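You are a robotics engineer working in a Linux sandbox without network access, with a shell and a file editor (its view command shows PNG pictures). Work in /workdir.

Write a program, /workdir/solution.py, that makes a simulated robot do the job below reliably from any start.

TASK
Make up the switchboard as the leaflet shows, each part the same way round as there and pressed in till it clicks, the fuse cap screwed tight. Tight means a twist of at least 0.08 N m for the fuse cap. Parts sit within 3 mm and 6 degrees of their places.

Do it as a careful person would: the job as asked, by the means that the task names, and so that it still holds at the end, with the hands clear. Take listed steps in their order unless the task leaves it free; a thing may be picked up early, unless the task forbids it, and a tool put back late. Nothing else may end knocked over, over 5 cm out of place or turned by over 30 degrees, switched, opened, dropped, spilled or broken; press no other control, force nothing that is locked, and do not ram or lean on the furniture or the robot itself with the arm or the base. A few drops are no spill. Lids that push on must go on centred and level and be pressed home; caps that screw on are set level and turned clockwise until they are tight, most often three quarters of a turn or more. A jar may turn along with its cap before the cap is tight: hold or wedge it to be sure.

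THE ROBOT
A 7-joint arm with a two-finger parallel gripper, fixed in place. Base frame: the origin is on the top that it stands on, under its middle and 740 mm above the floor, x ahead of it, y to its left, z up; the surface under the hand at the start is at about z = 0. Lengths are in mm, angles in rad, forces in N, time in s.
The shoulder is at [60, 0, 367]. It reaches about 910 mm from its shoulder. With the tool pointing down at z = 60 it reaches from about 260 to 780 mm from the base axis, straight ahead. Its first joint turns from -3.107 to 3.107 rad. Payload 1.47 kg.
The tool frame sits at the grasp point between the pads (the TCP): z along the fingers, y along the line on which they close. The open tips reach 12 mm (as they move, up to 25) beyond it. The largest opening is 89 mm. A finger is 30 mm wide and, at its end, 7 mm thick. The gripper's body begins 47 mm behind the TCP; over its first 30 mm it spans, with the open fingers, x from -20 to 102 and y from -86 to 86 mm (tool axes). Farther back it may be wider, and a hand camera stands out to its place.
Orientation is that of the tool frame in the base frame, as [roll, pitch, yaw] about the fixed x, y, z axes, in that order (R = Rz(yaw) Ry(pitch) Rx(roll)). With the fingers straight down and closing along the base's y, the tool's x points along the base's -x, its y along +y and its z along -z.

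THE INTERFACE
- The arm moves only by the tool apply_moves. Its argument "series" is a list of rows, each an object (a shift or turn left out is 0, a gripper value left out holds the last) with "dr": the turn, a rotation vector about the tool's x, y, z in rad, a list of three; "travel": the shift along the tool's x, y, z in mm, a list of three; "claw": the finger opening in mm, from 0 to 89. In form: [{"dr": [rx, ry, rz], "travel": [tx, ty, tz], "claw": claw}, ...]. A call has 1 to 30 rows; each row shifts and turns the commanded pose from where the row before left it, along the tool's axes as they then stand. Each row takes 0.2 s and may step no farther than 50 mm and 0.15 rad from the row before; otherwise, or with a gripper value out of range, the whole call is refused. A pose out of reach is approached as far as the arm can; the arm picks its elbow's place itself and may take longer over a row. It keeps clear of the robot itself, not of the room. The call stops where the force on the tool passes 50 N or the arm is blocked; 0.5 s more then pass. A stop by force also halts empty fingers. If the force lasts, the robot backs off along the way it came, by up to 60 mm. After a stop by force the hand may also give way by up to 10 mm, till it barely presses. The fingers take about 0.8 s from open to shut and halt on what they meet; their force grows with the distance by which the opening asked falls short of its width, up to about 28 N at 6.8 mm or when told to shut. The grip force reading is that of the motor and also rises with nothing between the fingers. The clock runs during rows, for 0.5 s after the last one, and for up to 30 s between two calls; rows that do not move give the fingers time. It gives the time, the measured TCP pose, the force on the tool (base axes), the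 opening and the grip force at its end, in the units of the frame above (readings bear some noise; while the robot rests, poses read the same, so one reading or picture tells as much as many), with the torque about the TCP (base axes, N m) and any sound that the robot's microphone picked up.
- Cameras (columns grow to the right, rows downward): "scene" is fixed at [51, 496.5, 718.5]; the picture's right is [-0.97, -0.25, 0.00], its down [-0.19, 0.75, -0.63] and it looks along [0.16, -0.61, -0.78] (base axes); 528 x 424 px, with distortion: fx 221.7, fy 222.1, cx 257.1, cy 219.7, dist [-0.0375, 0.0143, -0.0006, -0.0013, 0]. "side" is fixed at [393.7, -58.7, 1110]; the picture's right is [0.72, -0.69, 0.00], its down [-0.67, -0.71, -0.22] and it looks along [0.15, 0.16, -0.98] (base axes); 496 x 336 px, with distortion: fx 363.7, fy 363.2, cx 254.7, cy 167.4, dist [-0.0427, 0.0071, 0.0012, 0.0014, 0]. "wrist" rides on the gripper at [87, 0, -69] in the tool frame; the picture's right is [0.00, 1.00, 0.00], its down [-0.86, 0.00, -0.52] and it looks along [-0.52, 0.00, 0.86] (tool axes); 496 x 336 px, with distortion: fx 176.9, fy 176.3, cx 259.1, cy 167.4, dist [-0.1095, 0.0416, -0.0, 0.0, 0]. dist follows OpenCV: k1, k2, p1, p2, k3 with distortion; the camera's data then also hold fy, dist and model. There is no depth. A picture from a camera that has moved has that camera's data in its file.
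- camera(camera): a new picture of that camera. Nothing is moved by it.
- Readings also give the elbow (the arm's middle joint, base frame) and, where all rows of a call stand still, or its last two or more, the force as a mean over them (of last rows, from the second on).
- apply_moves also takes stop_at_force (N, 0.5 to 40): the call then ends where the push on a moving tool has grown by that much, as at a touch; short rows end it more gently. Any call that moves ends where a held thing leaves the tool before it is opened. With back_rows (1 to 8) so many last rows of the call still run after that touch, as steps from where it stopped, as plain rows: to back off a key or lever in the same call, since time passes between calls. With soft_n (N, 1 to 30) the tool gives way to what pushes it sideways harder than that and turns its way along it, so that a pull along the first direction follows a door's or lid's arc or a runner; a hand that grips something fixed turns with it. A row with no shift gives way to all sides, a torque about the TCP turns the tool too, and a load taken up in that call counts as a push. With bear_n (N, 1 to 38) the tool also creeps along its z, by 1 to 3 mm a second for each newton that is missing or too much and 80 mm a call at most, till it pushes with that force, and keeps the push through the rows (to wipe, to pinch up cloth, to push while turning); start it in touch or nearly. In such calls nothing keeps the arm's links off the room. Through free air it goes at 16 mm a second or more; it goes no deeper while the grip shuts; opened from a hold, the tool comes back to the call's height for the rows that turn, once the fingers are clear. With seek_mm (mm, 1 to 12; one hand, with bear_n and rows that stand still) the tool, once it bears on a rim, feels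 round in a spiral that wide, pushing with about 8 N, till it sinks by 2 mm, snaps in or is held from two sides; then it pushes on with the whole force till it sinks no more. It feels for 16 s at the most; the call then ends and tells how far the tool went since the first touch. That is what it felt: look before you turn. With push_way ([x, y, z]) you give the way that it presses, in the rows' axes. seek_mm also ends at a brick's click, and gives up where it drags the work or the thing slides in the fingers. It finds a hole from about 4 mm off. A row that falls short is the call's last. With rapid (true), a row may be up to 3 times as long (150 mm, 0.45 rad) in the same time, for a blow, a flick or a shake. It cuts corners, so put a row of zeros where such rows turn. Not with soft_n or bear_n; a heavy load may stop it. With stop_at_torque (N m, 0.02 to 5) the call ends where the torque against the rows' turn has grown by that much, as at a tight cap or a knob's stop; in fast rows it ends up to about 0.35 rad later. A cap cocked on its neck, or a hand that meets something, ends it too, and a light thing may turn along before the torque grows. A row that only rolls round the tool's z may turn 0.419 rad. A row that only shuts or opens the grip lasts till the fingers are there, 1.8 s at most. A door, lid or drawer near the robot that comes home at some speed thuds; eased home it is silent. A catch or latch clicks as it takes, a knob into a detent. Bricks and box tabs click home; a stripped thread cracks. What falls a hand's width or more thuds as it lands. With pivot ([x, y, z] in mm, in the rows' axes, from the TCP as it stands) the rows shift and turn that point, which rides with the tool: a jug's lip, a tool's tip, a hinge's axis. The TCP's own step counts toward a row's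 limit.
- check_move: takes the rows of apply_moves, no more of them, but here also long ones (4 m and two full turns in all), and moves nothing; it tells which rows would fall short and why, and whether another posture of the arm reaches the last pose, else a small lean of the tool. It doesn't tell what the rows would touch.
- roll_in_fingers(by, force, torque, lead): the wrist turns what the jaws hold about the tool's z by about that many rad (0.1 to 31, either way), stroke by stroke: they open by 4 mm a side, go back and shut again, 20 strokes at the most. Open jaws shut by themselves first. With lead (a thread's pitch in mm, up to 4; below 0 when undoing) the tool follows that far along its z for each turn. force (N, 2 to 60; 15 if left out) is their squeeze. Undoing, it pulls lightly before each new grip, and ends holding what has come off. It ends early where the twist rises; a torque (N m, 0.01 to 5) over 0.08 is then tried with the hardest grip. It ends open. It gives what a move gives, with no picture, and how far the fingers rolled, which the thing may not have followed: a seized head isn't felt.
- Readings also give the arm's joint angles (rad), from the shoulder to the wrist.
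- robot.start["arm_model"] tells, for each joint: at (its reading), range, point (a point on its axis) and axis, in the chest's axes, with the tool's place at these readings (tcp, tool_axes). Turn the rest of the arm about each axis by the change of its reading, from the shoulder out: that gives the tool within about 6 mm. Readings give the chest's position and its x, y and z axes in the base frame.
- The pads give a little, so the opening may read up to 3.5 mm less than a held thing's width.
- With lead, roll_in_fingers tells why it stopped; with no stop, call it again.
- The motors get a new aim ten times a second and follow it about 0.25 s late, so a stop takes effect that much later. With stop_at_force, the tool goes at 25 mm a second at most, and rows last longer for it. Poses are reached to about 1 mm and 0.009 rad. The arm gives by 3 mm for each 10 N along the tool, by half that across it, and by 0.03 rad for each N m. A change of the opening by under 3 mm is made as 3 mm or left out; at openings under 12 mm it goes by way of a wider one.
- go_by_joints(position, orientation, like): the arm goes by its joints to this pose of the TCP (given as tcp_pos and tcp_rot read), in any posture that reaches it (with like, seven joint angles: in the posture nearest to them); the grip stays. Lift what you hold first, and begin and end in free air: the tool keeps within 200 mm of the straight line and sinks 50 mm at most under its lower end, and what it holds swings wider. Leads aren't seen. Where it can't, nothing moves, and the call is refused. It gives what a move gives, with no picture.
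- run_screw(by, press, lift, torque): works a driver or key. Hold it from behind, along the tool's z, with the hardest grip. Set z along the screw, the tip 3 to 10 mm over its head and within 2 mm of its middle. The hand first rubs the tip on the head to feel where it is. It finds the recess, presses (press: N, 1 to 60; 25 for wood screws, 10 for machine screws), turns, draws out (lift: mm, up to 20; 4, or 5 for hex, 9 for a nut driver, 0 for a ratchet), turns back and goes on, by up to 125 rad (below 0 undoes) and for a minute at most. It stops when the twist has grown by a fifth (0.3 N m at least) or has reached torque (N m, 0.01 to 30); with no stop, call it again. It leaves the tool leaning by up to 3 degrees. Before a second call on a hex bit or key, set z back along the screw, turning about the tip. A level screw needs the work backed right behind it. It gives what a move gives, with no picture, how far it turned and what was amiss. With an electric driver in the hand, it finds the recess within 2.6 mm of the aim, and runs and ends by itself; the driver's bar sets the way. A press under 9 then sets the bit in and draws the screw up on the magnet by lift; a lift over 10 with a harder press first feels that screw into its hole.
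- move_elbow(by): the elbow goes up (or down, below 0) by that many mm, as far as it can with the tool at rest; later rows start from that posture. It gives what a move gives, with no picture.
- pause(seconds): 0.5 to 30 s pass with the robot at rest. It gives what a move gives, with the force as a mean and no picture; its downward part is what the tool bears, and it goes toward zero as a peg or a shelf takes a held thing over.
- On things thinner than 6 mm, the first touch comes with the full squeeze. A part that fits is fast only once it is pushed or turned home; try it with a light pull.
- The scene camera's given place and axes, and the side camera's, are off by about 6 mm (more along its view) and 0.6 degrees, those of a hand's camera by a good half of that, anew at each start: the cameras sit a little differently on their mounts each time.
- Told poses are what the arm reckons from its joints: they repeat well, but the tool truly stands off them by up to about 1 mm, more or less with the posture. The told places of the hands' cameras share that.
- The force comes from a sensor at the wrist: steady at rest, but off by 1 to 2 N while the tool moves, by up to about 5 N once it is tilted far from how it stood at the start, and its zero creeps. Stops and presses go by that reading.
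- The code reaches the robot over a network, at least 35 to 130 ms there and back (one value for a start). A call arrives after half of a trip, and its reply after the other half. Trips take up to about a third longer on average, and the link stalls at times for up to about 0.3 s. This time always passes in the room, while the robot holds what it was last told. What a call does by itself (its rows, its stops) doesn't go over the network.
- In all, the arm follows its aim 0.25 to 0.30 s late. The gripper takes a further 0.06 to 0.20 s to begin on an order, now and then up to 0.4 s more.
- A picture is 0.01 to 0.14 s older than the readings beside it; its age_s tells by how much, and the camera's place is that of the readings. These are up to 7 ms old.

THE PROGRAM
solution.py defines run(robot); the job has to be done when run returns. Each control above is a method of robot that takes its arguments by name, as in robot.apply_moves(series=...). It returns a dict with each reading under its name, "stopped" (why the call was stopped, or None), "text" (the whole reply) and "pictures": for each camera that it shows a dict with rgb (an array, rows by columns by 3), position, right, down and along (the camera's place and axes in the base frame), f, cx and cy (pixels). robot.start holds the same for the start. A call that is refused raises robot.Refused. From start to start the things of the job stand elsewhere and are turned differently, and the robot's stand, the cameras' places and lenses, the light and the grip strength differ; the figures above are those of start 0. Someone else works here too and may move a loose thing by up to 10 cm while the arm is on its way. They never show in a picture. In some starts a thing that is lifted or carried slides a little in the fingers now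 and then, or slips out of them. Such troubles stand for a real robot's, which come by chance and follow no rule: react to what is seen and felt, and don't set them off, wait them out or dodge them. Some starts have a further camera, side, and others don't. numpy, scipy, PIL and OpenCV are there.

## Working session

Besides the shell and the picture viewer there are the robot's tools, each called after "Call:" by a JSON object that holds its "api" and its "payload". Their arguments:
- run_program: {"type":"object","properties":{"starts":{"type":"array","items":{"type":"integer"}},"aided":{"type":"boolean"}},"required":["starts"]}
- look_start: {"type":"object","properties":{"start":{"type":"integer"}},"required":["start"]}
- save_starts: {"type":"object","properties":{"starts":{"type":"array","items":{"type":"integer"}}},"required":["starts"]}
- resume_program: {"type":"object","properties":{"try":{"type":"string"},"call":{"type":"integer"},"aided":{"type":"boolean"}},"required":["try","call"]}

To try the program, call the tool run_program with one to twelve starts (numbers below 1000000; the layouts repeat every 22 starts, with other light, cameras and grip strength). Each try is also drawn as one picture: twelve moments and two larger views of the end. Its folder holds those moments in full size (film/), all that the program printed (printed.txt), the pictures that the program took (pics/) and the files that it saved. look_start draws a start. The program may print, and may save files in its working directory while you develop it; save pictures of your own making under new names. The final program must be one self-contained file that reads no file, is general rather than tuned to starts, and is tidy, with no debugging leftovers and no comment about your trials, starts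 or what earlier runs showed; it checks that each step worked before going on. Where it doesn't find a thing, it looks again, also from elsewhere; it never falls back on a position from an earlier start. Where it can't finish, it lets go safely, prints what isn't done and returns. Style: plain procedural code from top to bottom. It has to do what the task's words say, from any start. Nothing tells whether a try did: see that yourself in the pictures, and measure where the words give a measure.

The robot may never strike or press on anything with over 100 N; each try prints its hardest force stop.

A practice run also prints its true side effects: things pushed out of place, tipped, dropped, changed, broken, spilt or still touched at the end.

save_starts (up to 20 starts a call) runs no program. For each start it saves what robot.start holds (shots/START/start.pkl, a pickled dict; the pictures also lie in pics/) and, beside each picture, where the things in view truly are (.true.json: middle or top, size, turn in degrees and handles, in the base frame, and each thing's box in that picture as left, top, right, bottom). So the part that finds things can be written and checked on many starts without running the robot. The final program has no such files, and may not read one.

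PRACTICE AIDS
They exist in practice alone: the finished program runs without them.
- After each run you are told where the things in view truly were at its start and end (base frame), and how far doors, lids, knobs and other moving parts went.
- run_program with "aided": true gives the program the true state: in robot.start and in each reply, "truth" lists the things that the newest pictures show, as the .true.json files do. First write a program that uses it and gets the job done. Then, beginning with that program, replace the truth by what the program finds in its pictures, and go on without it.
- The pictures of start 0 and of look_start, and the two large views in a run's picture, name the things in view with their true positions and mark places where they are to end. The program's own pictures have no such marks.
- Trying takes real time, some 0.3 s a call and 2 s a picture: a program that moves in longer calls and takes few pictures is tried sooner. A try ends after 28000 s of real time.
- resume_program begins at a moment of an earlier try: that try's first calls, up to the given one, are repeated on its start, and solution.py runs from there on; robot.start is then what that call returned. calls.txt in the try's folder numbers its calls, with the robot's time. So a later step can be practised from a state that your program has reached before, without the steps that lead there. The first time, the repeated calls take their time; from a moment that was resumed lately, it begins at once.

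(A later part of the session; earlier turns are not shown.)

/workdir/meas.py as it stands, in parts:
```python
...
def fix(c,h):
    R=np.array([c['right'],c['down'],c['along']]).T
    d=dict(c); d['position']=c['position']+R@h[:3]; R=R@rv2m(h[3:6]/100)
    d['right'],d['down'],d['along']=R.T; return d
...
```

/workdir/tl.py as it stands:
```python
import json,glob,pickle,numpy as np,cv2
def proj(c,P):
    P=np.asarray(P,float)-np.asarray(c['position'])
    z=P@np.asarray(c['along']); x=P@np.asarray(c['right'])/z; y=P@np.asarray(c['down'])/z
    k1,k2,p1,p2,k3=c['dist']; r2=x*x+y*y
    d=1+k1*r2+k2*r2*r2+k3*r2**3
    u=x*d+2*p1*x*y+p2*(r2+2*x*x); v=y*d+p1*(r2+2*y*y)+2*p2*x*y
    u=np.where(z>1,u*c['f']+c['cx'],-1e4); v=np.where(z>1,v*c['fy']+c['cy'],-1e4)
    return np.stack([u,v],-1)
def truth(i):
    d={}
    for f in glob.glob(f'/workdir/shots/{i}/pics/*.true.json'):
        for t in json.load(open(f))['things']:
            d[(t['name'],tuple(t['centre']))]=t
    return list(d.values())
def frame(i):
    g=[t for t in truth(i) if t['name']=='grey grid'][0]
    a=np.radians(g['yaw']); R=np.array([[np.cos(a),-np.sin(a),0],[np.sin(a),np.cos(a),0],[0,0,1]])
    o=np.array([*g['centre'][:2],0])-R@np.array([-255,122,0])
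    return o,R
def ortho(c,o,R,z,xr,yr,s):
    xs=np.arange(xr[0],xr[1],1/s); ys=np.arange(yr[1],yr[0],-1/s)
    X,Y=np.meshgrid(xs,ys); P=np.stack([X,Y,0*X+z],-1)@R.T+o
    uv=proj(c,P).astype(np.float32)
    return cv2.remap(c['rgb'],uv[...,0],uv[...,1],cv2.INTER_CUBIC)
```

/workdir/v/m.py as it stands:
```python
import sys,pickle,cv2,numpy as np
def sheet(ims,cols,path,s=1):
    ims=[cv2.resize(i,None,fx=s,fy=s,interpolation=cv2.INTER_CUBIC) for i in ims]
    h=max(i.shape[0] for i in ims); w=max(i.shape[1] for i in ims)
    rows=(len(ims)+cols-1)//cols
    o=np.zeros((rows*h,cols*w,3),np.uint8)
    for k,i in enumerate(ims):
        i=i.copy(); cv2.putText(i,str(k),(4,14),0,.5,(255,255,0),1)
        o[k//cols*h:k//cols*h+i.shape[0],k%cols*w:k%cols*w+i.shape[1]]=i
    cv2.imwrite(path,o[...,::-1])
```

View /workdir/v/a.png

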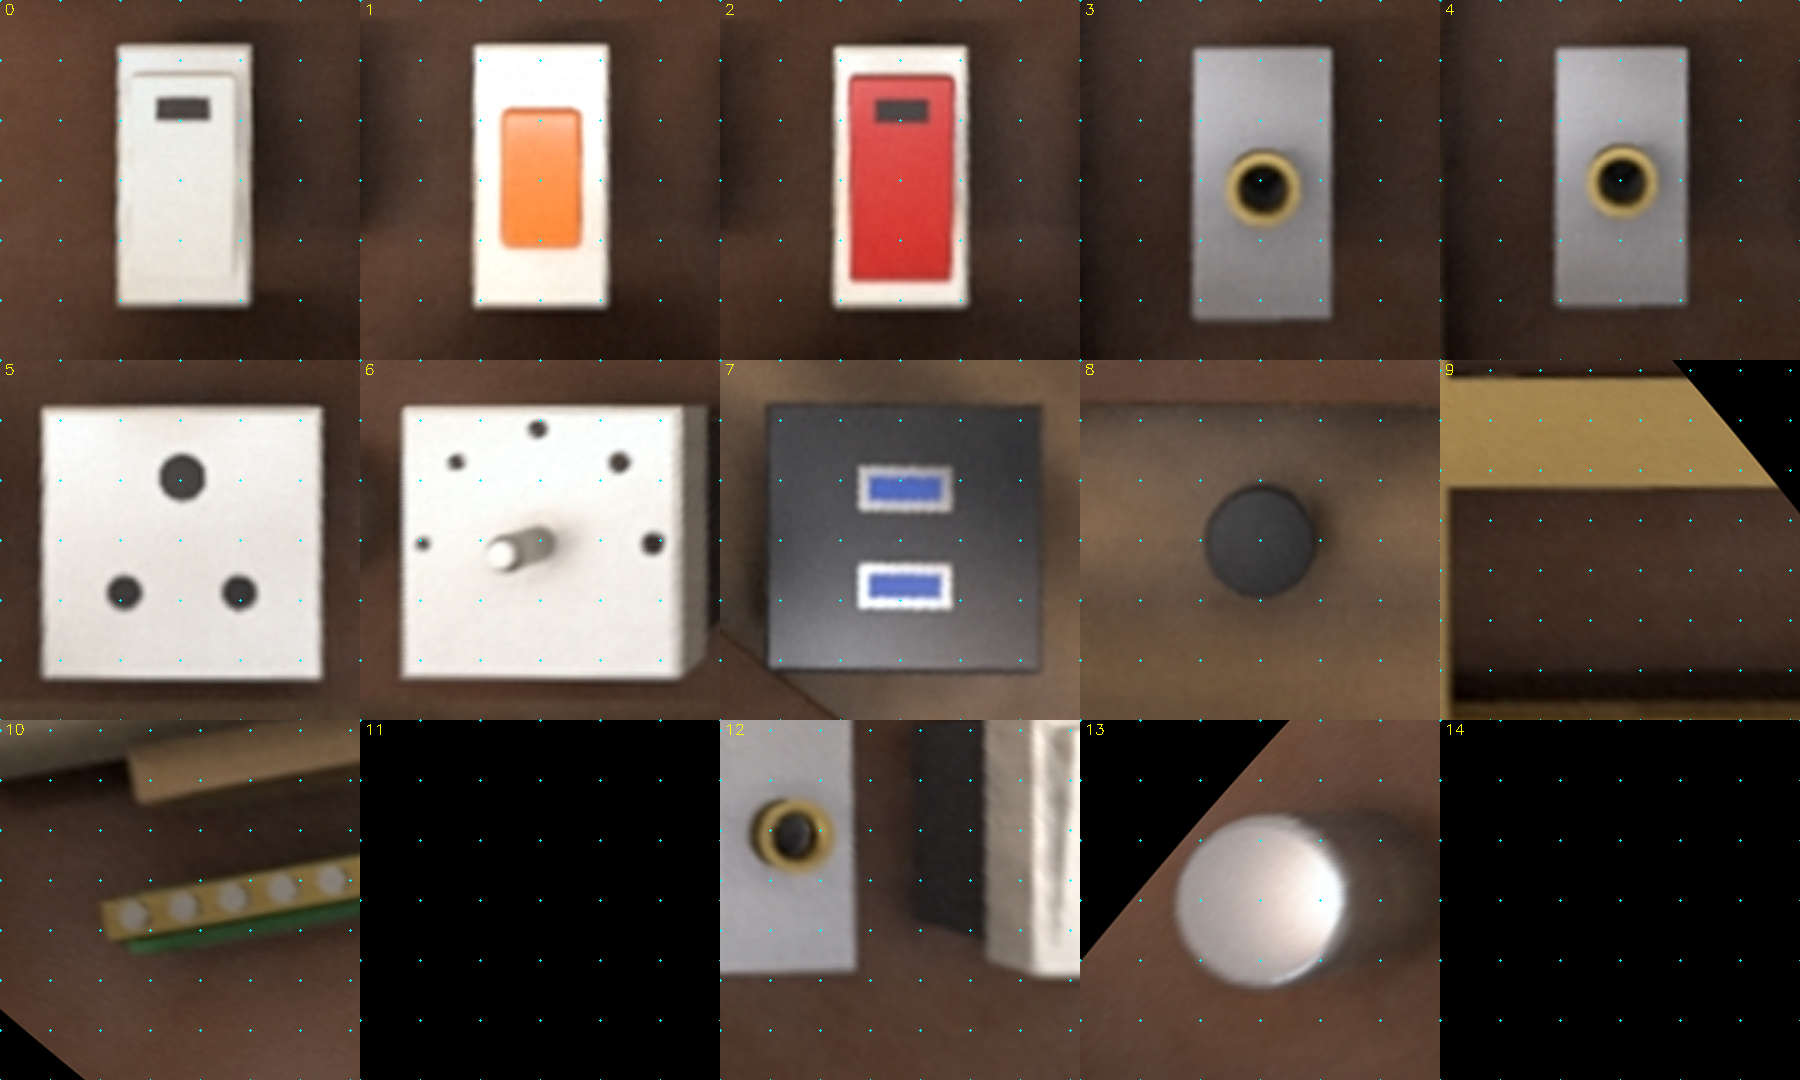

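```bash
cd /workdir && cat > dev/p0_head.py <<'E'
"""Makes up the switchboard with the wrist camera, the force sensor and the microphone.

The parts are found by fitting solid models to the pictures, gripped where the hand has room,
stood upright where need be, and pressed into their places in the leaflet's order.
Lengths are in mm, angles in rad and forces in N. A pose is a pair (position, rotation matrix).
"""
import itertools

import cv2
import numpy as np
from scipy import ndimage
from scipy.spatial.transform import Rotation

UP = np.array([0., 0., 1.])
RANDOM = np.random.default_rng(1)


# ---------------------------------------------------------------- poses

def turn(vector):
    return cv2.Rodrigues(np.asarray(vector, float))[0]


def turn_of(matrix):
    return Rotation.from_matrix(matrix).as_rotvec()


def placed(x=0., y=0., z=0., yaw=0.):
    return np.array([x, y, z], float), turn(UP * yaw)


def down(yaw):
    """The tool pointing down, its camera on the side of the given direction."""
    return turn(UP * yaw) @ np.diag([1., -1., -1.])


def chain(outer, inner):
    return outer[0] + outer[1] @ inner[0], outer[1] @ inner[1]


def inverse(pose):
    return -pose[1].T @ pose[0], pose[1].T


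def carry(pose, points):
    return np.asarray(points, float) @ pose[1].T + pose[0]


def shifted(pose, shift):
    return pose[0] + shift, pose[1]


def yaw_of(pose):
    return np.arctan2(pose[1][1, 0], pose[1][0, 0])


def tilt_of(pose):
    return np.arccos(np.clip(pose[1][2, 2], -1, 1))


def apart(a, b):
    return np.linalg.norm(a[0] - b[0]), np.linalg.norm(turn_of(a[1] @ b[1].T))

E
cat > dev/p1_models.py <<'E'

# ---------------------------------------------------------------- what the things look like

def block(colour, x, y, low, high, at=(0, 0)):
    """An upright prism, given by its half sizes."""
    return colour, np.array([(x, y), (-x, y), (-x, -y), (x, -y)], float) + at, low, high


def disc(colour, radius, low, high, at=(0, 0)):
    angles = np.linspace(0, 2 * np.pi, 20 if radius > 5 else 8, endpoint=False)
    return colour, radius * np.c_[np.cos(angles), np.sin(angles)] + at, low, high


def module(colour, half, *marks):
    return [block(colour, half, 22.5, 22, 31), block('black', half - 1.5, 20, 0, 22), *marks]


def switch(colour):
    return module('white', 11.5, block(colour, 8.8, 17.6, 31, 34.8), block('mark', 4.5, 2, 34.8, 35.1, (0, 12)))


def bar(colour):
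    return [block(colour, 30, 6, 0, 11), block('brass', 27, 4, 11, 17),
            *[disc('steel', 2.6, 17, 18, (x, 0)) for x in (-21, -10.5, 0, 10.5, 21)]]


def frame(colour, x, y, height, far, near, window):
    """A flat frame with a middle rib and two rows of windows, each row given by its crossbars."""
    rails = [block(colour, x, 34 - window, 0, height)]
    for side, bars in ((1, far), (-1, near)):
        rails.append(block(colour, x, (y - 34 - window) / 2, 0, height, (0, side * (y + 34 + window) / 2)))
        rails += [block(colour, (b - a) / 2, window, 0, height, ((a + b) / 2, side * 34)) for a, b in bars]
    return rails


def crossbars(*places):
    return [(-113, -92.5), (92.5, 113), *[(x - 1.5, x + 1.5) for x in places]]


SHAPES = {
    'neutral bar': bar('blue'),
    'earth bar': bar('green'),
    'lamp': module('white', 11.5, block('orange', 6.8, 11.8, 31, 34)),
    'fuse holder': module('grey', 11.5, disc('brass', 5.8, 31, 36), disc('mark', 3.5, 36, 36.1)),
    'light switch': switch('white'),
    'bell push': switch('yellow'),
    'power switch': switch('red'),
    'fan regulator': module('white', 23.25, disc('steel', 3, 31, 40), *[
        disc('mark', 2 - k / 5, 31, 31.2, 19.2 * np.array([np.cos(k * np.pi / 4), np.sin(k * np.pi / 4)]))
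        for k in range(5)]),
    'socket': module('white', 23.25, disc('mark', 4, 31, 31.2, (0, 11)),
                     *[disc('mark', 3, 31, 31.2, (x, -8.3)) for x in (-9.5, 9.5)]),
    'charger': module('slate', 23.25, *[piece for y in (-8, 8) for piece in (
        block('steel', 7.5, 3.7, 31, 31.5, (0, y)), block('port', 6, 2.2, 31.5, 31.7, (0, y)))]),
    'knob': [disc('steel', 14.8, 0, 14)],
    'fuse cap': [disc('black', 9.4, 0, 18)],
    'fuse': [disc('glass', 2.9, 7, 25), disc('steel', 3.2, 0, 7), disc('steel', 3.2, 25, 32)],
    'grid': frame('grey', 113, 75, 13, crossbars(-70.5, -47, -23.5, 0, 23.5, 47), crossbars(-47, -23.5, 23.5, 47), 20.8),
    'face plate': frame('gold', 115, 77, 8, *[[(-115, -94.5), (94.5, 115)]] * 2, 23.25),
    'box': [block('cream', 110, 72, 12, 15), *[block('cream', 113, 1.5, 12, 57, (0, y)) for y in (-73.5, 73.5)],
            *[block('cream', 1.5, 72, 12, 57, (x, 0)) for x in (-111.5, 111.5)]],
}
MODELS = {}


def corners_of(piece):
    _, outline, low, high = piece
    return np.vstack([np.c_[outline, np.full(len(outline), z)] for z in (low, high)])


def outward(outline):
    along = np.roll(outline, -1, 0) - outline
    return np.c_[along[:, 1], -along[:, 0]] / np.linalg.norm(along, axis=1)[:, None]


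def depth_in(piece, points):
    """How deep points lie in a prism; below 0 outside."""
    _, outline, low, high = piece
    normals = outward(outline)
    sides = ((outline * normals).sum(1) - points[:, :2] @ normals.T).min(1)
    return np.minimum(sides, np.minimum(points[:, 2] - low, high - points[:, 2]))


def spread(length, gap):
    count = max(1, int(np.ceil(length / gap)))
    return (np.arange(count) + .5) / count


def surface(name, gap):
    """Points about gap apart on a shape's open surface: rows of position, normal, area, colour."""
    if (name, gap) not in MODELS:
        rows = []
        for piece in SHAPES[name]:
            colour, outline, low, high = piece
            code, least, size = list(COLOURS).index(colour), outline.min(0), np.ptp(outline, axis=0)
            flat = np.array([[*(least + size * (u, v)), low] for u in spread(size[0], gap) for v in spread(size[1], gap)])
            area = size.prod() / len(flat)
            for x, y, _ in flat[depth_in(piece, flat) >= 0]:
                rows += [(x, y, high, 0, 0, 1, area, code), (x, y, low, 0, 0, -1, area, code)]
            if high - low > 1:
                for a, b, normal in zip(outline, np.roll(outline, -1, 0), outward(outline)):
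                    length = np.linalg.norm(b - a)
                    spots = list(itertools.product(spread(length, gap), spread(high - low, gap)))
                    rows += [(*(a + (b - a) * u), low + (high - low) * v, *normal, 0, length * (high - low) / len(spots), code)
                             for u, v in spots]
        rows = np.array(rows)
        covered = np.any([depth_in(piece, rows[:, :3] + .05 * rows[:, 3:6]) > 0 for piece in SHAPES[name]], axis=0)
        MODELS[name, gap] = rows[~covered].astype(np.float32)
    return MODELS[name, gap]


def rim(x, y, z, gap, at=(0, 0), sign=1):
    """Points along the outline of a level rectangle: rows of position and the way out of the solid."""
    _, outline, _, _ = block('', x, y, z, z, at)
    return np.array([(*(a + (b - a) * u), z, *(sign * normal), 0)
                     for a, b, normal in zip(outline, np.roll(outline, -1, 0), outward(outline))
                     for u in .1 + .8 * spread(np.linalg.norm(b - a), gap)])

E
cat > dev/p2_camera.py <<'E'

# ---------------------------------------------------------------- pictures

SIZE = (544, 368)
CAMERA = {'error': np.zeros(6), 'gain': np.ones(3)}


def view_from(picture, opening):
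    """A wrist picture without its lens distortion, and a mask of what the hand leaves free."""
    if 'map' not in CAMERA:
        lens = np.array([[picture['f'], 0, picture['cx']], [0, picture['fy'], picture['cy']], [0, 0, 1]])
        ideal = np.array([[picture['f'], 0, SIZE[0] / 2], [0, picture['f'], SIZE[1] / 2], [0, 0, 1]])
        CAMERA['map'] = cv2.initUndistortRectifyMap(lens, np.array(picture['dist'], float), None, ideal, SIZE, cv2.CV_32FC1)
        CAMERA['f'] = picture['f']
    u, v = CAMERA['map']
    rgb = np.asarray(picture['rgb'], np.float32)
    view = {'rgb': cv2.remap(rgb, u, v, cv2.INTER_CUBIC, borderMode=cv2.BORDER_REPLICATE),
            'told': (np.array(picture['position'], float),
                     Rotation.from_matrix(np.array([picture['right'], picture['down'], picture['along']]).T).as_matrix())}
    aside = abs(u - picture['cx'])
    hand = (v > 280) | ((v > 186 + .3 * np.maximum(aside - opening - 15, 0)) & (aside > .62 * opening - 4))
    view['free'] = ~hand & (u > 1) & (v > 1) & (u < rgb.shape[1] - 2)
    return view


def eye_of(view, error=None):
    """The camera's pose, corrected for how it sits on its mount."""
    error = CAMERA['error'] if error is None else error
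    return chain(view['told'], (error[:3], turn(error[3:] / 100)))


def project(eye, points):
    local = (points - eye[0]) @ eye[1]
    return local[..., :2] * (CAMERA['f'] / np.maximum(local[..., 2:], 5)) + np.array(SIZE) / 2


def pixels(image, spots):
    """The nearest pixels; the picture's border stands for all that lies outside."""
    return image[np.clip(spots[..., 1] + .5, 0, SIZE[1] - 1).astype(int), np.clip(spots[..., 0] + .5, 0, SIZE[0] - 1).astype(int)]


def find_edges(view, eye, edges, reach, sign):
    """Looks across each model edge for the strongest step; sign 1 wants the solid brighter, 0 takes any step."""
    spots = project(eye, edges[:, :3])
    along = project(eye, edges[:, :3] + edges[:, 6:9]) - spots
    along /= np.linalg.norm(along, axis=1)[:, None] + 1e-9
    across = np.c_[along[:, 1], -along[:, 0]]
    across *= np.sign((across * (project(eye, edges[:, :3] + edges[:, 3:6]) - spots)).sum(1))[:, None]
    steps = np.arange(-reach - 1.25, reach + 1.26, .25)
    line = spots[:, None] + across[:, None] * steps[:, None]
    profile = sum(cv2.remap(view['rgb'], (line + k * along[:, None]).astype(np.float32), None, cv2.INTER_CUBIC) for k in (-1, 0, 1)) / 3
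    change = profile[:, :-6] - profile[:, 6:]
    strength = sign * change.sum(2) / 1.7 if sign else np.linalg.norm(change, axis=2)
    steps, rows = steps[3:-3], np.arange(len(edges))
    peaks = (strength[:, 1:-1] >= strength[:, :-2]) & (strength[:, 1:-1] >= strength[:, 2:])
    best = (peaks * strength[:, 1:-1] * np.exp(-.7 * (steps[1:-1] / reach) ** 2)).argmax(1) + 1
    before, peak, after = (strength[rows, best + k] for k in (-1, 0, 1))
    offset = steps[best] + .125 * np.clip((after - before) / (2 * peak - before - after + 1e-9), -2, 2)
    return spots + across * offset[:, None], across, (peak > 7) & peaks[rows, best - 1] & pixels(view['free'], spots)


def fit_edges(views, things, reaches, play, calibrate=False):
    """Moves things, given as (edges, pose, sign), till their edges lie on those in the views.

    play tells how far each thing may shift and turn (in 0.01 rad) along and about the base's axes.
    Returns the poses and the share of edge points that were found in their places.
    """
    edges = [np.c_[rows, np.cross(UP, rows[:, 3:6])] for rows, _, _ in things]
    spring = 1 / np.r_[np.tile(play, len(things)), [5, 5, 5, 1, 1, 1] if calibrate else []]
    state = np.zeros(len(spring))

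    def unpack(state):
        poses = [(pose[0] + s[:3], turn(s[3:] / 100) @ pose[1]) for (_, pose, _), s in zip(things, state.reshape(-1, 6))]
        return poses, [eye_of(view, CAMERA['error'] + (state[-6:] if calibrate else 0)) for view in views]

    def misses(state, found):
        poses, eyes = unpack(state)
        return np.concatenate([((project(eyes[v], carry(poses[t], points)) - spots) * across).sum(1)
                               for v, t, points, spots, across in found])

    for reach in reaches:
        poses, eyes = unpack(state)
        found, sought = [], 0
        for (v, view), (t, pose) in itertools.product(enumerate(views), enumerate(poses)):
            rows = np.c_[carry(pose, edges[t][:, :3]), edges[t][:, 3:6] @ pose[1].T, edges[t][:, 6:] @ pose[1].T]
            sight = eyes[v][0] - rows[:, :3]
            clear = (sight @ pose[1][:, 2] > .55 * np.linalg.norm(sight, axis=1)) & pixels(view['free'], project(eyes[v], rows[:, :3]))
            clear &= ((sight * rows[:, 3:6]).sum(1) < 0) | (things[t][2] <= 0)
            if clear.any():
                spots, across, good = find_edges(view, eyes[v], rows[clear], reach, things[t][2])
                found.append((v, t, edges[t][clear][good, :3], spots[good], across[good]))
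                sought += clear.sum()
        if not found:
            return poses, 0.
        for _ in range(3):
            miss = misses(state, found)
            slopes = np.array([(misses(state + .01 * unit, found) - miss) / .01 for unit in np.eye(len(state))])
            weighted = slopes / (1 + (4 * miss / reach) ** 2)
            state -= np.linalg.solve(weighted @ slopes.T + np.diag(spring ** 2), weighted @ miss + spring ** 2 * state)
    share = (abs(misses(state, found)) < .7).sum() / sought
    poses, _ = unpack(state)
    if calibrate:
        CAMERA['error'] = CAMERA['error'] + state[-6:]
    return poses, share

E
cat > dev/lib.py <<'E'
import glob,pickle,sys,time,os
sys.path[:0]=['/workdir/v','/workdir']
for _f in sorted(glob.glob('/workdir/dev/p[0-9]_*.py')): exec(compile(open(_f).read(),_f,'exec'))
from m import sheet
def load(i):
    f=sorted(glob.glob(f'/workdir/runs/01[56]_start{i}/pics.pkl'))[0]; D=pickle.load(open(f,'rb'))
    CAMERA.clear(); CAMERA.update(error=np.zeros(6),gain=np.ones(3))
    D['views']=[view_from(p['pic'],p['opening']) for p in D['pics']]
    T={}
    for L in [D['start']['truth']]+[p['truth'] for p in D['pics']]:
        for t in L:
            if not any(k[0]==t['name'] and np.linalg.norm(np.array(k[1])-t['centre'])<8 for k in T): T[t['name'],tuple(t['centre'])]=t
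    D['truth']=list(T.values()); return D
STARTS=[0,1,3,5,6,8,9,10,11,12,13,18,20,21]
def draw(view,name,pose,im,s=1,col=(0,255,255),o=(0,0)):
    eye=eye_of(view)
    for pc in SHAPES[name]:
        u=((project(eye,carry(pose,corners_of(pc)))-o+.5)*s-.5); n=len(u)//2
        for q in (u[:n],u[n:]): cv2.polylines(im,[np.round(q*16).astype(np.int32)],True,col,1,cv2.LINE_AA,4)
def u8(v): return v['rgb'].clip(0,255).astype(np.uint8)
E
cat > dev/t2.py <<'E'
exec(open('/workdir/dev/lib.py').read())
BOX=rim(113,75,57,8)
GRID=np.vstack([rim(113,75,13,10),rim(92.5,20.8,13,10,(0,34),-1),rim(92.5,20.8,13,10,(0,-34),-1)])
PLATE=np.vstack([rim(115,77,8,10),rim(94.5,23.25,8,10,(0,34),-1),rim(94.5,23.25,8,10,(0,-34),-1)])
out={}
for i in STARTS:
    D=load(i); kit=(D['O'],D['K']); V=D['views'][1:12]; t=time.time()
    (b,),s0=fit_edges(V[:3],[(BOX,kit,1)],(8,6,4,2),[20,20,.01,.01,.01,10],True)
    e0=CAMERA['error'].copy()
    ps,s=fit_edges(V,[(BOX,b,1),(GRID,chain(b,placed(-255,127,19)),1),(PLATE,chain(b,placed(255,127,24)),1)],(4,3,2,1.5),[20,20,.01,.01,.01,10],True)
    print(i,'%.1fs %.2f %.2f'%(time.time()-t,s0,s),e0.round(1),CAMERA['error'].round(2),'box',chain(inverse(kit),ps[0])[0][:2].round(1),'%.2f'%np.degrees(yaw_of(chain(inverse(kit),ps[0]))),*[chain(inverse(ps[0]),p)[0][:2].round(1) for p in ps[1:]])
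    out[i]=(CAMERA['error'],ps)
pickle.dump(out,open('/workdir/dev/cal.pkl','wb'))
E
python dev/t2.py
```

```text
0 0.2s 1.00 0.93 [ 5.1  3.5 -3.5  0.2  0.5  0.2] [ 5.22  3.3  -3.46  0.15  0.36  0.39] box [ 0.1 -1.1] -0.20 [-255.1  127. ] [255.  127.1]
1 0.2s 1.00 0.97 [-0.3  2.4 -3.4  0.5 -0.1 -0. ] [-0.52  2.88 -3.34  0.64 -0.01 -0.03] box [-0.1  0.2] -0.01 [-254.7  127.2] [255.3 127.1]
3 0.2s 1.00 0.96 [ 1.7  0.6 -0.4  0.2  0.4  0.2] [ 2.25  0.41 -0.45  0.12  0.03  0.69] box [ 0.1 -0.2] 0.01 [-254.7  127.3] [255.3 127.4]
5 0.2s 1.00 0.92 [-1.7  1.  -5.1  0.5 -0.7 -0.4] [-1.28  1.09 -5.4   0.45 -0.77 -0.5 ] box [-0.5 -1.1] -0.03 [-254.5  127. ] [255.1 126.6]
6 0.2s 1.00 0.98 [0.6 0.4 1.  0.1 0.5 0.3] [ 0.27 -0.09  0.91 -0.03  0.55  0.4 ] box [0.1 0.6] 0.03 [-254.7  127.1] [255.3 127.1]
8 0.2s 1.00 0.97 [-1.  -0.9  1.2  0.1  0.1  0.1] [-0.22 -1.02  1.06  0.07 -0.33  0.43] box [0.  0.3] 0.05 [-254.9  127.4] [255.3 127.1]
9 0.2s 1.00 0.86 [ 0.7  2.9 -0.8  0.1 -0.2 -0.2] [ 0.58  2.81 -1.15  0.02  0.06 -0.78] box [-0.7 -0.3] 0.01 [-254.6  127.4] [255.  127.4]
10 0.2s 1.00 0.96 [-1.   2.6 -3.3  0.   0.6  0.3] [-0.15  3.33 -3.11  0.31  0.18  0.47] box [-1.1 -0.7] -0.01 [-254.7  127.3] [255.4 127.1]
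11 0.2s 1.00 0.95 [-0.4 -1.8 -0.1  0.   0.1  0.1] [-0.71 -1.83 -0.12 -0.02  0.26  0.02] box [-0.7  0.2] -0.01 [-255.2  127. ] [255.1 127.2]
12 0.2s 1.00 0.93 [-1.5  1.2  4.5  0.6  0.   0.1] [-0.35  0.73  4.59  0.41 -0.56  0.55] box [ 0.2 -0.1] -0.01 [-255.2  127. ] [254.7 126.9]
13 0.2s 1.00 0.84 [-0.2  1.5  4.9  0.7  0.4  0.2] [-0.41  0.96  4.82  0.53  0.62 -0.1 ] box [-0.5 -0.2] -0.18 [-255.4  126. ] [254.9 127.1]
18 0.2s 1.00 0.96 [-1.   2.4 -5.  -0.4 -0.   0. ] [-0.52  2.99 -5.11 -0.23 -0.29  0.24] box [-0.1  0.2] 0.05 [-254.8  127.4] [255.3 127.1]
20 0.2s 1.00 0.97 [ 2.4  2.4 -6.1  0.4  0.1 -0.1] [ 3.31  3.26 -6.03  0.73 -0.22 -0.35] box [-1.3 -0.9] 0.00 [-254.4  127. ] [255.1 127. ]
21 0.2s 1.00 0.97 [-3.   2.9  1.2  0.   0.   0.1] [-3.68  3.21  1.19  0.1   0.38 -0.14] box [-0.4  0.1] -0.01 [-254.8  127.5] [255.2 127.1]
```

```bash
cd /workdir && cat >> dev/lib.py <<'E'
NAMES={'indicator lamp':'lamp','socket module':'socket','charger module':'charger','grey grid':'grid','gold face plate':'face plate','cartridge fuse':'fuse'}
def true_things(D):
    out=[]
    for t in D['truth']:
        out.append((NAMES.get(t['name'],t['name']),placed(*t['centre'][:2],t['foot_top_z'][0],np.radians(t['yaw'])),t))
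    return out
E
cat > dev/t3.py <<'E'
exec(open('/workdir/dev/lib.py').read())
COLOURS=dict.fromkeys('white black mark grey slate steel glass port red yellow orange brass blue green gold cream'.split())
cal=pickle.load(open('dev/cal.pkl','rb')); S={}
for i in STARTS:
    D=load(i); CAMERA['error'],ps=cal[i]; b=ps[0]; V=D['views'][1:]
    def col(v,P):
        u=project(eye_of(v),P); return pixels(v['rgb'],u)[pixels(v['free'],u)]
    P=carry(b,[(x,y,15) for x in range(-70,71,10) for y in(-30,-22,22,30)])
    ref=np.array([np.median(col(v,P),0) for v in V[:3]])
    Pm=carry(b,[(x,y,12) for x in range(-100,101,10) for y in(105,190)])
    Pt=carry(b,[(x,y,0) for x in range(-100,101,10) for y in(-200,-220)])
    print(i,'box',ref.round().tolist(),'mat',np.median(col(V[3],Pm),0).round(),'table',np.median(col(V[7],Pt),0).round())
    g=np.array([200,193,173])/ref.mean(0)
    T=[(n,p) for n,p,t in true_things(D) if t['tilt']==0 and n not in('grid','face plate')]+[('grid',ps[1]),('face plate',ps[2]),('knob',chain(b,placed(-319.7,-72.8,12)))]
    for v in V:
        e=eye_of(v)
        for n,p in T:
            if np.linalg.norm(e[0]-p[0])>380: continue
            for pc in SHAPES[n]:
                c,o,lo,hi=pc
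                r=surface(n,3); r=r[(r[:,7]==list(COLOURS).index(c))&(depth_in(pc,r[:,:3])>-.01)]
                for side in (0,1):
                    q=r[(r[:,5]==1) if side==0 else (r[:,5]==0)]
                    if len(q)==0: continue
                    if side: q=q[abs(q[:,2]-(lo+hi)/2)<(hi-lo)*.3]; 
                    else:
                        d=depth_in((c,o,-99,99),q[:,:3]); q=q[d>=min(2.5,d.max()-.1)]
                    if side and (hi-lo<8 or n in('grid','face plate')): continue
                    W=carry(p,q[:,:3]); s=e[0]-W; vis=((q[:,3:6]@p[1].T)*s).sum(1)>.35*np.linalg.norm(s,axis=1)
                    if vis.any(): S.setdefault((c if n!='knob' else 'knob',side),[]).append(col(v,W[vis])*g)
        X=np.array([(x,y,12) for x in range(-370,371,10) for y in(-40,-35,-112)]+[(x,y,0) for x in range(-450,451,10) for y in(-200,-230,-260)]); W=carry(b,X)
        for nm,m in(('mat',X[:,2]>0),('table',X[:,2]==0)): S.setdefault((nm,0),[]).append(col(v,W[m&(np.linalg.norm(W-e[0],axis=1)<420)])*g)
S={k:np.vstack(v) for k,v in S.items()}; pickle.dump(S,open('dev/col.pkl','wb'))
ims=[]
for k,c in sorted(S.items()):
    im=np.full((256,512,3),90,np.uint8); c=c[RANDOM.permutation(len(c))[:3000]]; m=c.mean(1)
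    for a in range(0,300,50): im[255-int(a*.85)]=110
    im[:,76]=im[:,256+128]=120
    for cc,mm in zip(c,m):
        y=int(255-min(mm,299)*.85)
        im[y,int(np.clip(76+(cc[0]-cc[2]),0,255))]=(255,255,0); im[y,int(np.clip(384+(cc[1]-(cc[0]+cc[2])/2)*1.5,256,511))]=(0,255,255)
    cv2.putText(im,'%s %d %s'%(*k,np.median(c,0).round().astype(int)),(150,14),0,.5,(255,255,255),1); ims.append(im)
sheet(ims,4,'v/a.png',.95)
E
python dev/t3.py
```

```text
0 box [[150.0, 148.0, 139.0], [160.0, 157.0, 147.0], [147.0, 143.0, 132.0]] mat [58. 40. 33.] table [73. 59. 48.]
1 box [[196.0, 190.0, 170.0], [214.0, 206.0, 185.0], [193.0, 185.0, 164.0]] mat [88. 64. 47.] table [107.  87.  67.]
3 box [[188.0, 175.0, 151.0], [191.0, 177.0, 151.0], [182.0, 169.0, 143.0]] mat [76. 52. 37.] table [87. 67. 48.]
5 box [[201.0, 189.0, 167.0], [216.0, 204.0, 179.0], [208.0, 193.0, 170.0]] mat [89. 63. 47.] table [93. 72. 55.]
6 box [[197.0, 191.0, 176.0], [186.0, 180.0, 166.0], [166.0, 158.0, 144.0]] mat [77. 57. 44.] table [84. 67. 52.]
8 box [[212.0, 195.0, 169.0], [203.0, 184.0, 158.0], [186.0, 167.0, 143.0]] mat [79. 53. 39.] table [105.  79.  57.]
9 box [[200.0, 188.0, 168.0], [219.0, 206.0, 184.0], [195.0, 183.0, 161.0]] mat [76. 53. 39.] table [89. 69. 54.]
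10 box [[186.0, 173.0, 153.0], [217.0, 202.0, 180.0], [195.0, 180.0, 158.0]] mat [73. 51. 37.] table [85. 67. 51.]
11 box [[207.0, 197.0, 172.0], [212.0, 200.0, 175.0], [189.0, 178.0, 152.0]] mat [78. 55. 38.] table [81. 66. 48.]
12 box [[204.0, 181.0, 150.0], [216.0, 193.0, 160.0], [216.0, 193.0, 161.0]] mat [85. 57. 39.] table [120.  85.  57.]
13 box [[242.0, 231.0, 210.0], [226.0, 215.0, 196.0], [248.0, 234.0, 209.0]] mat [114.  83.  64.] table [117.  93.  74.]
18 box [[175.0, 165.0, 156.0], [185.0, 174.0, 164.0], [158.0, 149.0, 138.0]] mat [76. 53. 42.] table [73. 58. 46.]
20 box [[200.0, 193.0, 182.0], [216.0, 208.0, 197.0], [218.0, 209.0, 196.0]] mat [81. 59. 49.] table [106.  86.  71.]
21 box [[211.0, 198.0, 181.0], [199.0, 186.0, 169.0], [212.0, 198.0, 178.0]] mat [83. 59. 47.] table [94. 74. 58.]Traceback (most recent call last):
  File "/workdir/dev/t3.py", line 41, in <module>
    im[y,int(np.clip(76+(cc[0]-cc[2]),0,255))]=(255,255,0); im[y,int(np.clip(384+(cc[1]-(cc[0]+cc[2])/2)*1.5,256,511))]=(0,255,255)
    ~~^^^^^^^^^^^^^^^^^^^^^^^^^^^^^^^^^^^^^^^^
IndexError: index 256 is out of bounds for axis 0 with size 256
```

View /workdir/v/a.png

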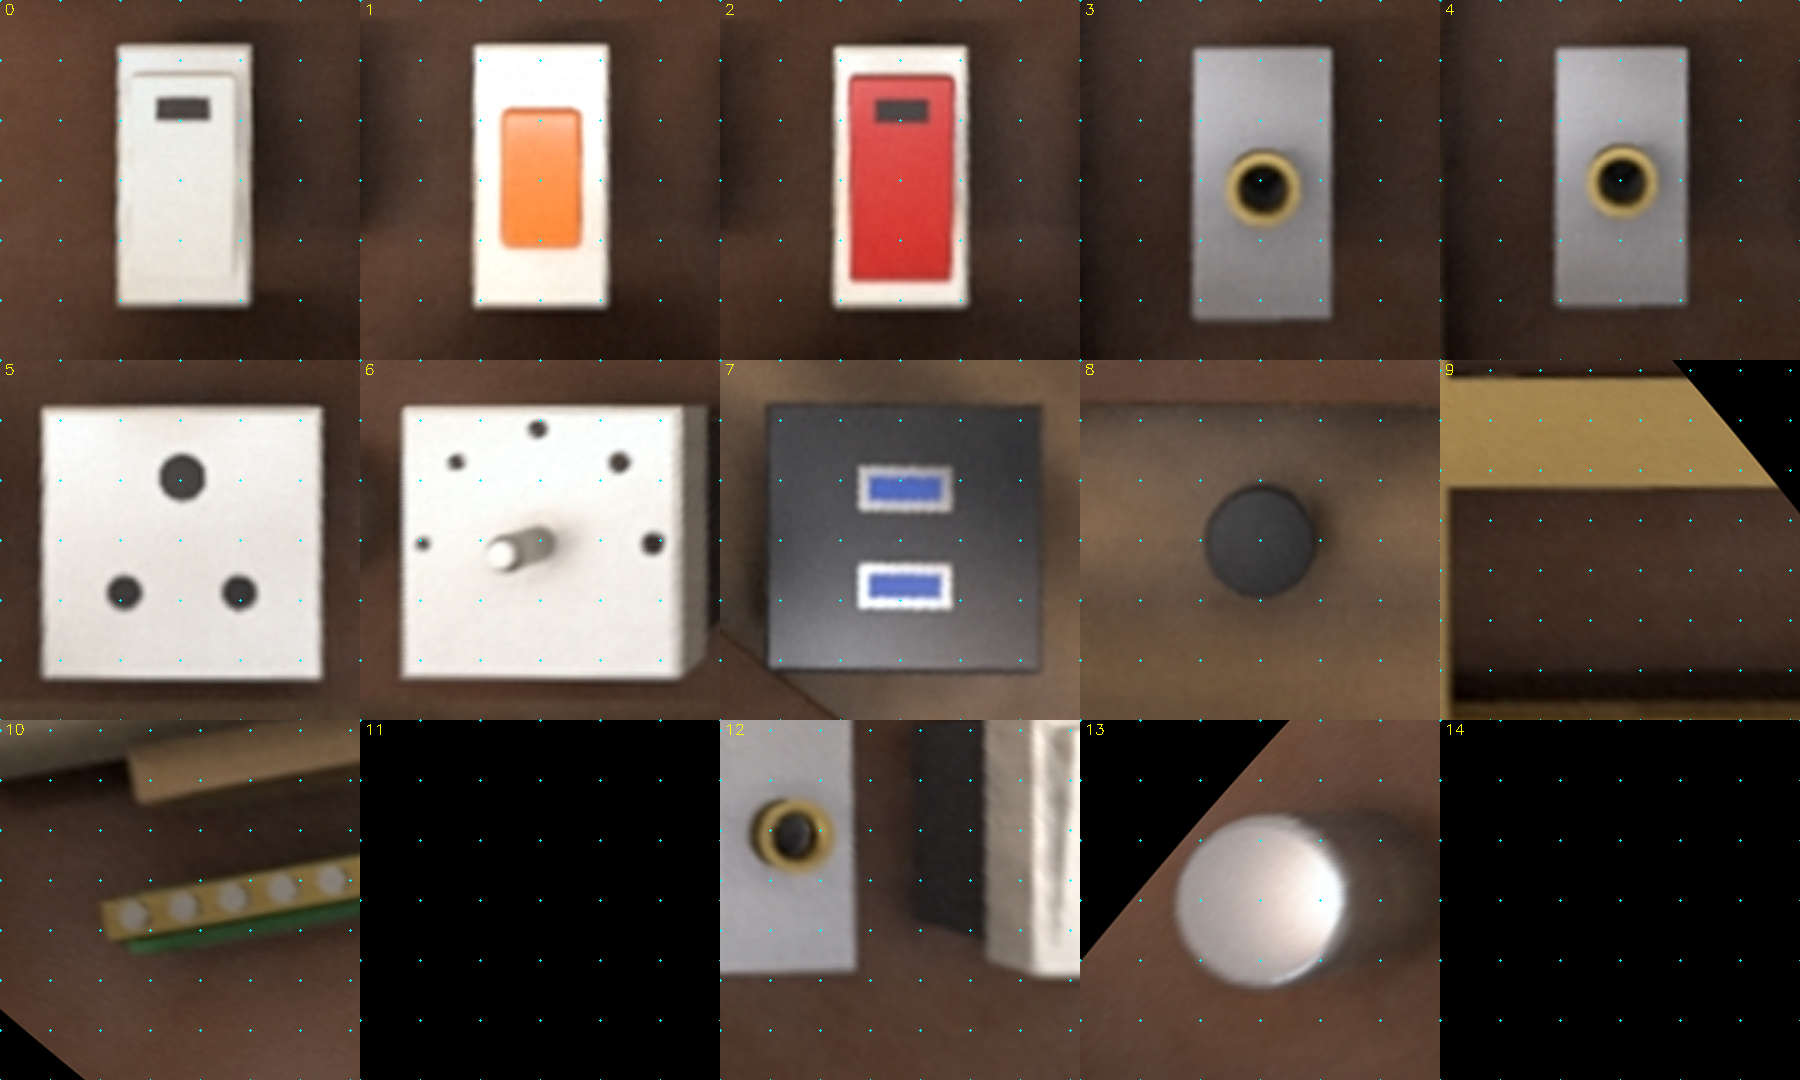

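```bash
cd /workdir && sed -i 's/y=int(255-min(mm,299)\*.85)/y=int(255-np.clip(mm,0,299)*.85)/' dev/t3.py && python dev/t3.py >/dev/null
```

```text
(no output)
```

View /workdir/v/a.png

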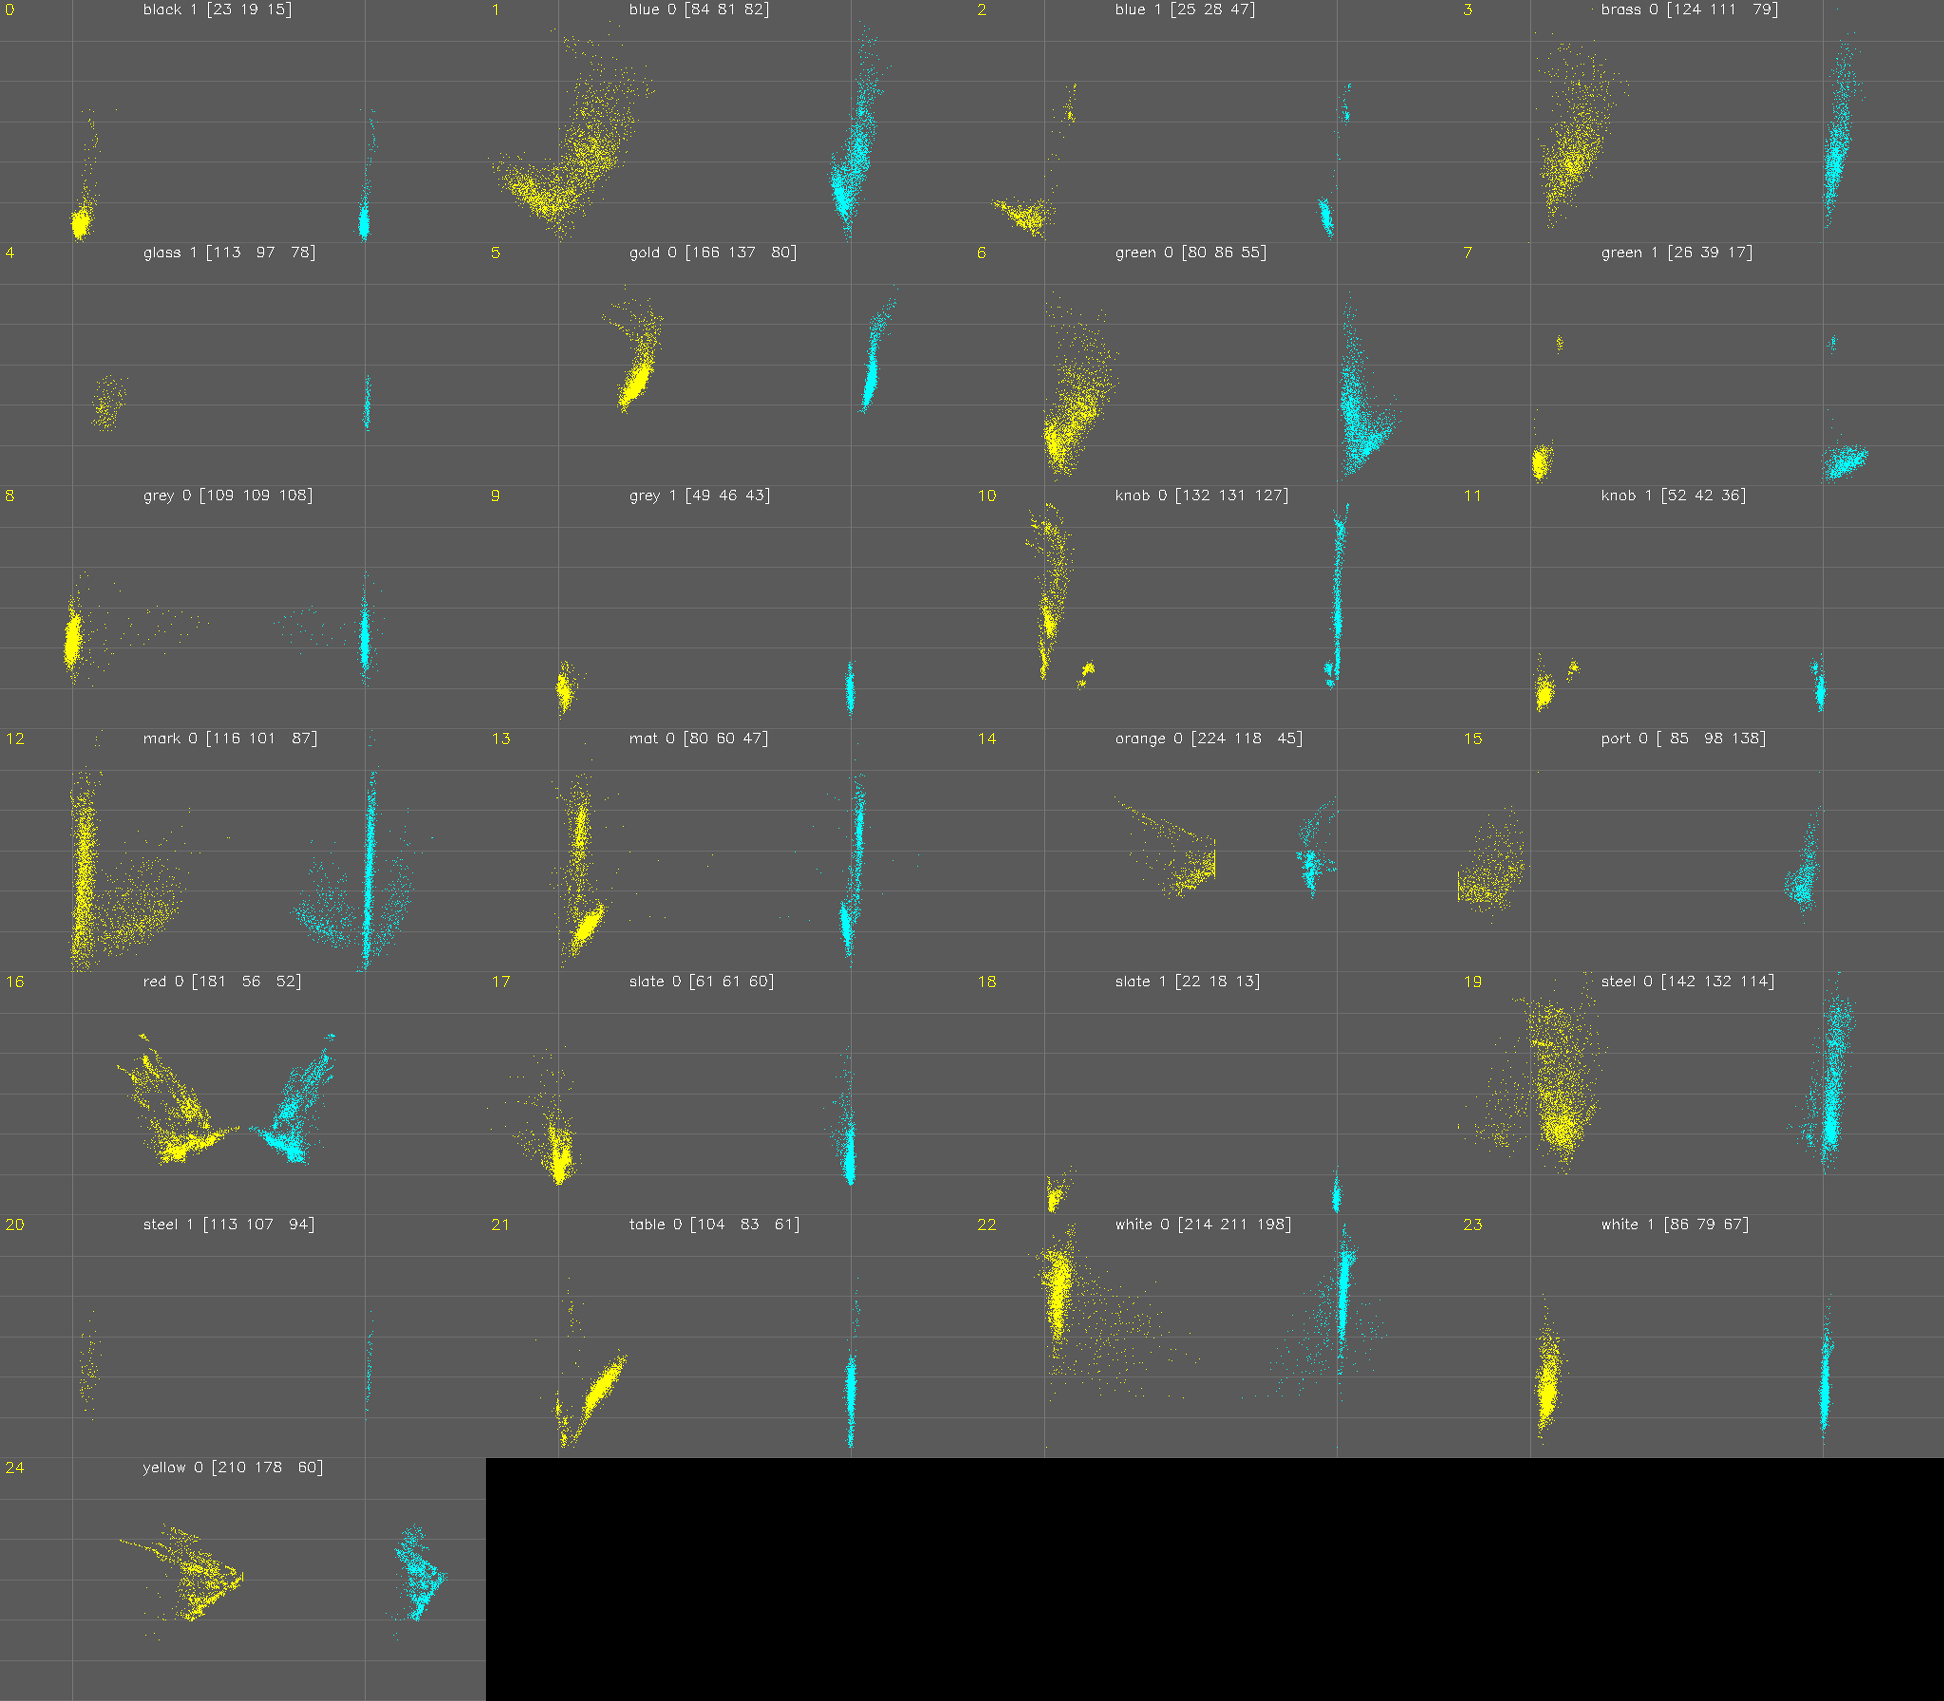

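```bash
cd /workdir && cat > dev/fing.py <<'E'
import sys; sys.path[:0]=['v']
from m import *
from meas import *
from base import pose
h=np.array([-2.73,1.58,-0.43,-0.16,0.69,0.24])
P=pickle.load(open('runs/014_start14/pics.pkl','rb')); Q=pickle.load(open('runs/005_start14/pics.pkl','rb'));W=pickle.load(open('runs/006_start14/pics.pkl','rb'))
ims=[]
for p in (W[17],P[2],P[-1]):
    c=fix(p[0],h); t,R=pose(dict(tcp_pos=p[1],tcp_rot=p[2])); s=6
    Y,Z=np.meshgrid(np.arange(-10,95,1/s),np.arange(-60,35,1/s))
    uv=proj(c,np.stack([0*Y+15,Y,Z],-1)@R.T+t).astype(np.float32)
    im=cv2.remap((255*(c['rgb']/255.)**.5).astype(np.uint8),uv[...,0],uv[...,1],cv2.INTER_CUBIC)
    for y in range(-10,95,10):
        for z in range(-60,35,10): cv2.circle(im,((y+10)*s,(z+60)*s),2 if y and z else 4,(0,255,255),-1)
    ims.append(im)
sheet(ims,3,'v/a.png',1)
E
python dev/fing.py
```

```text
(no output)
```

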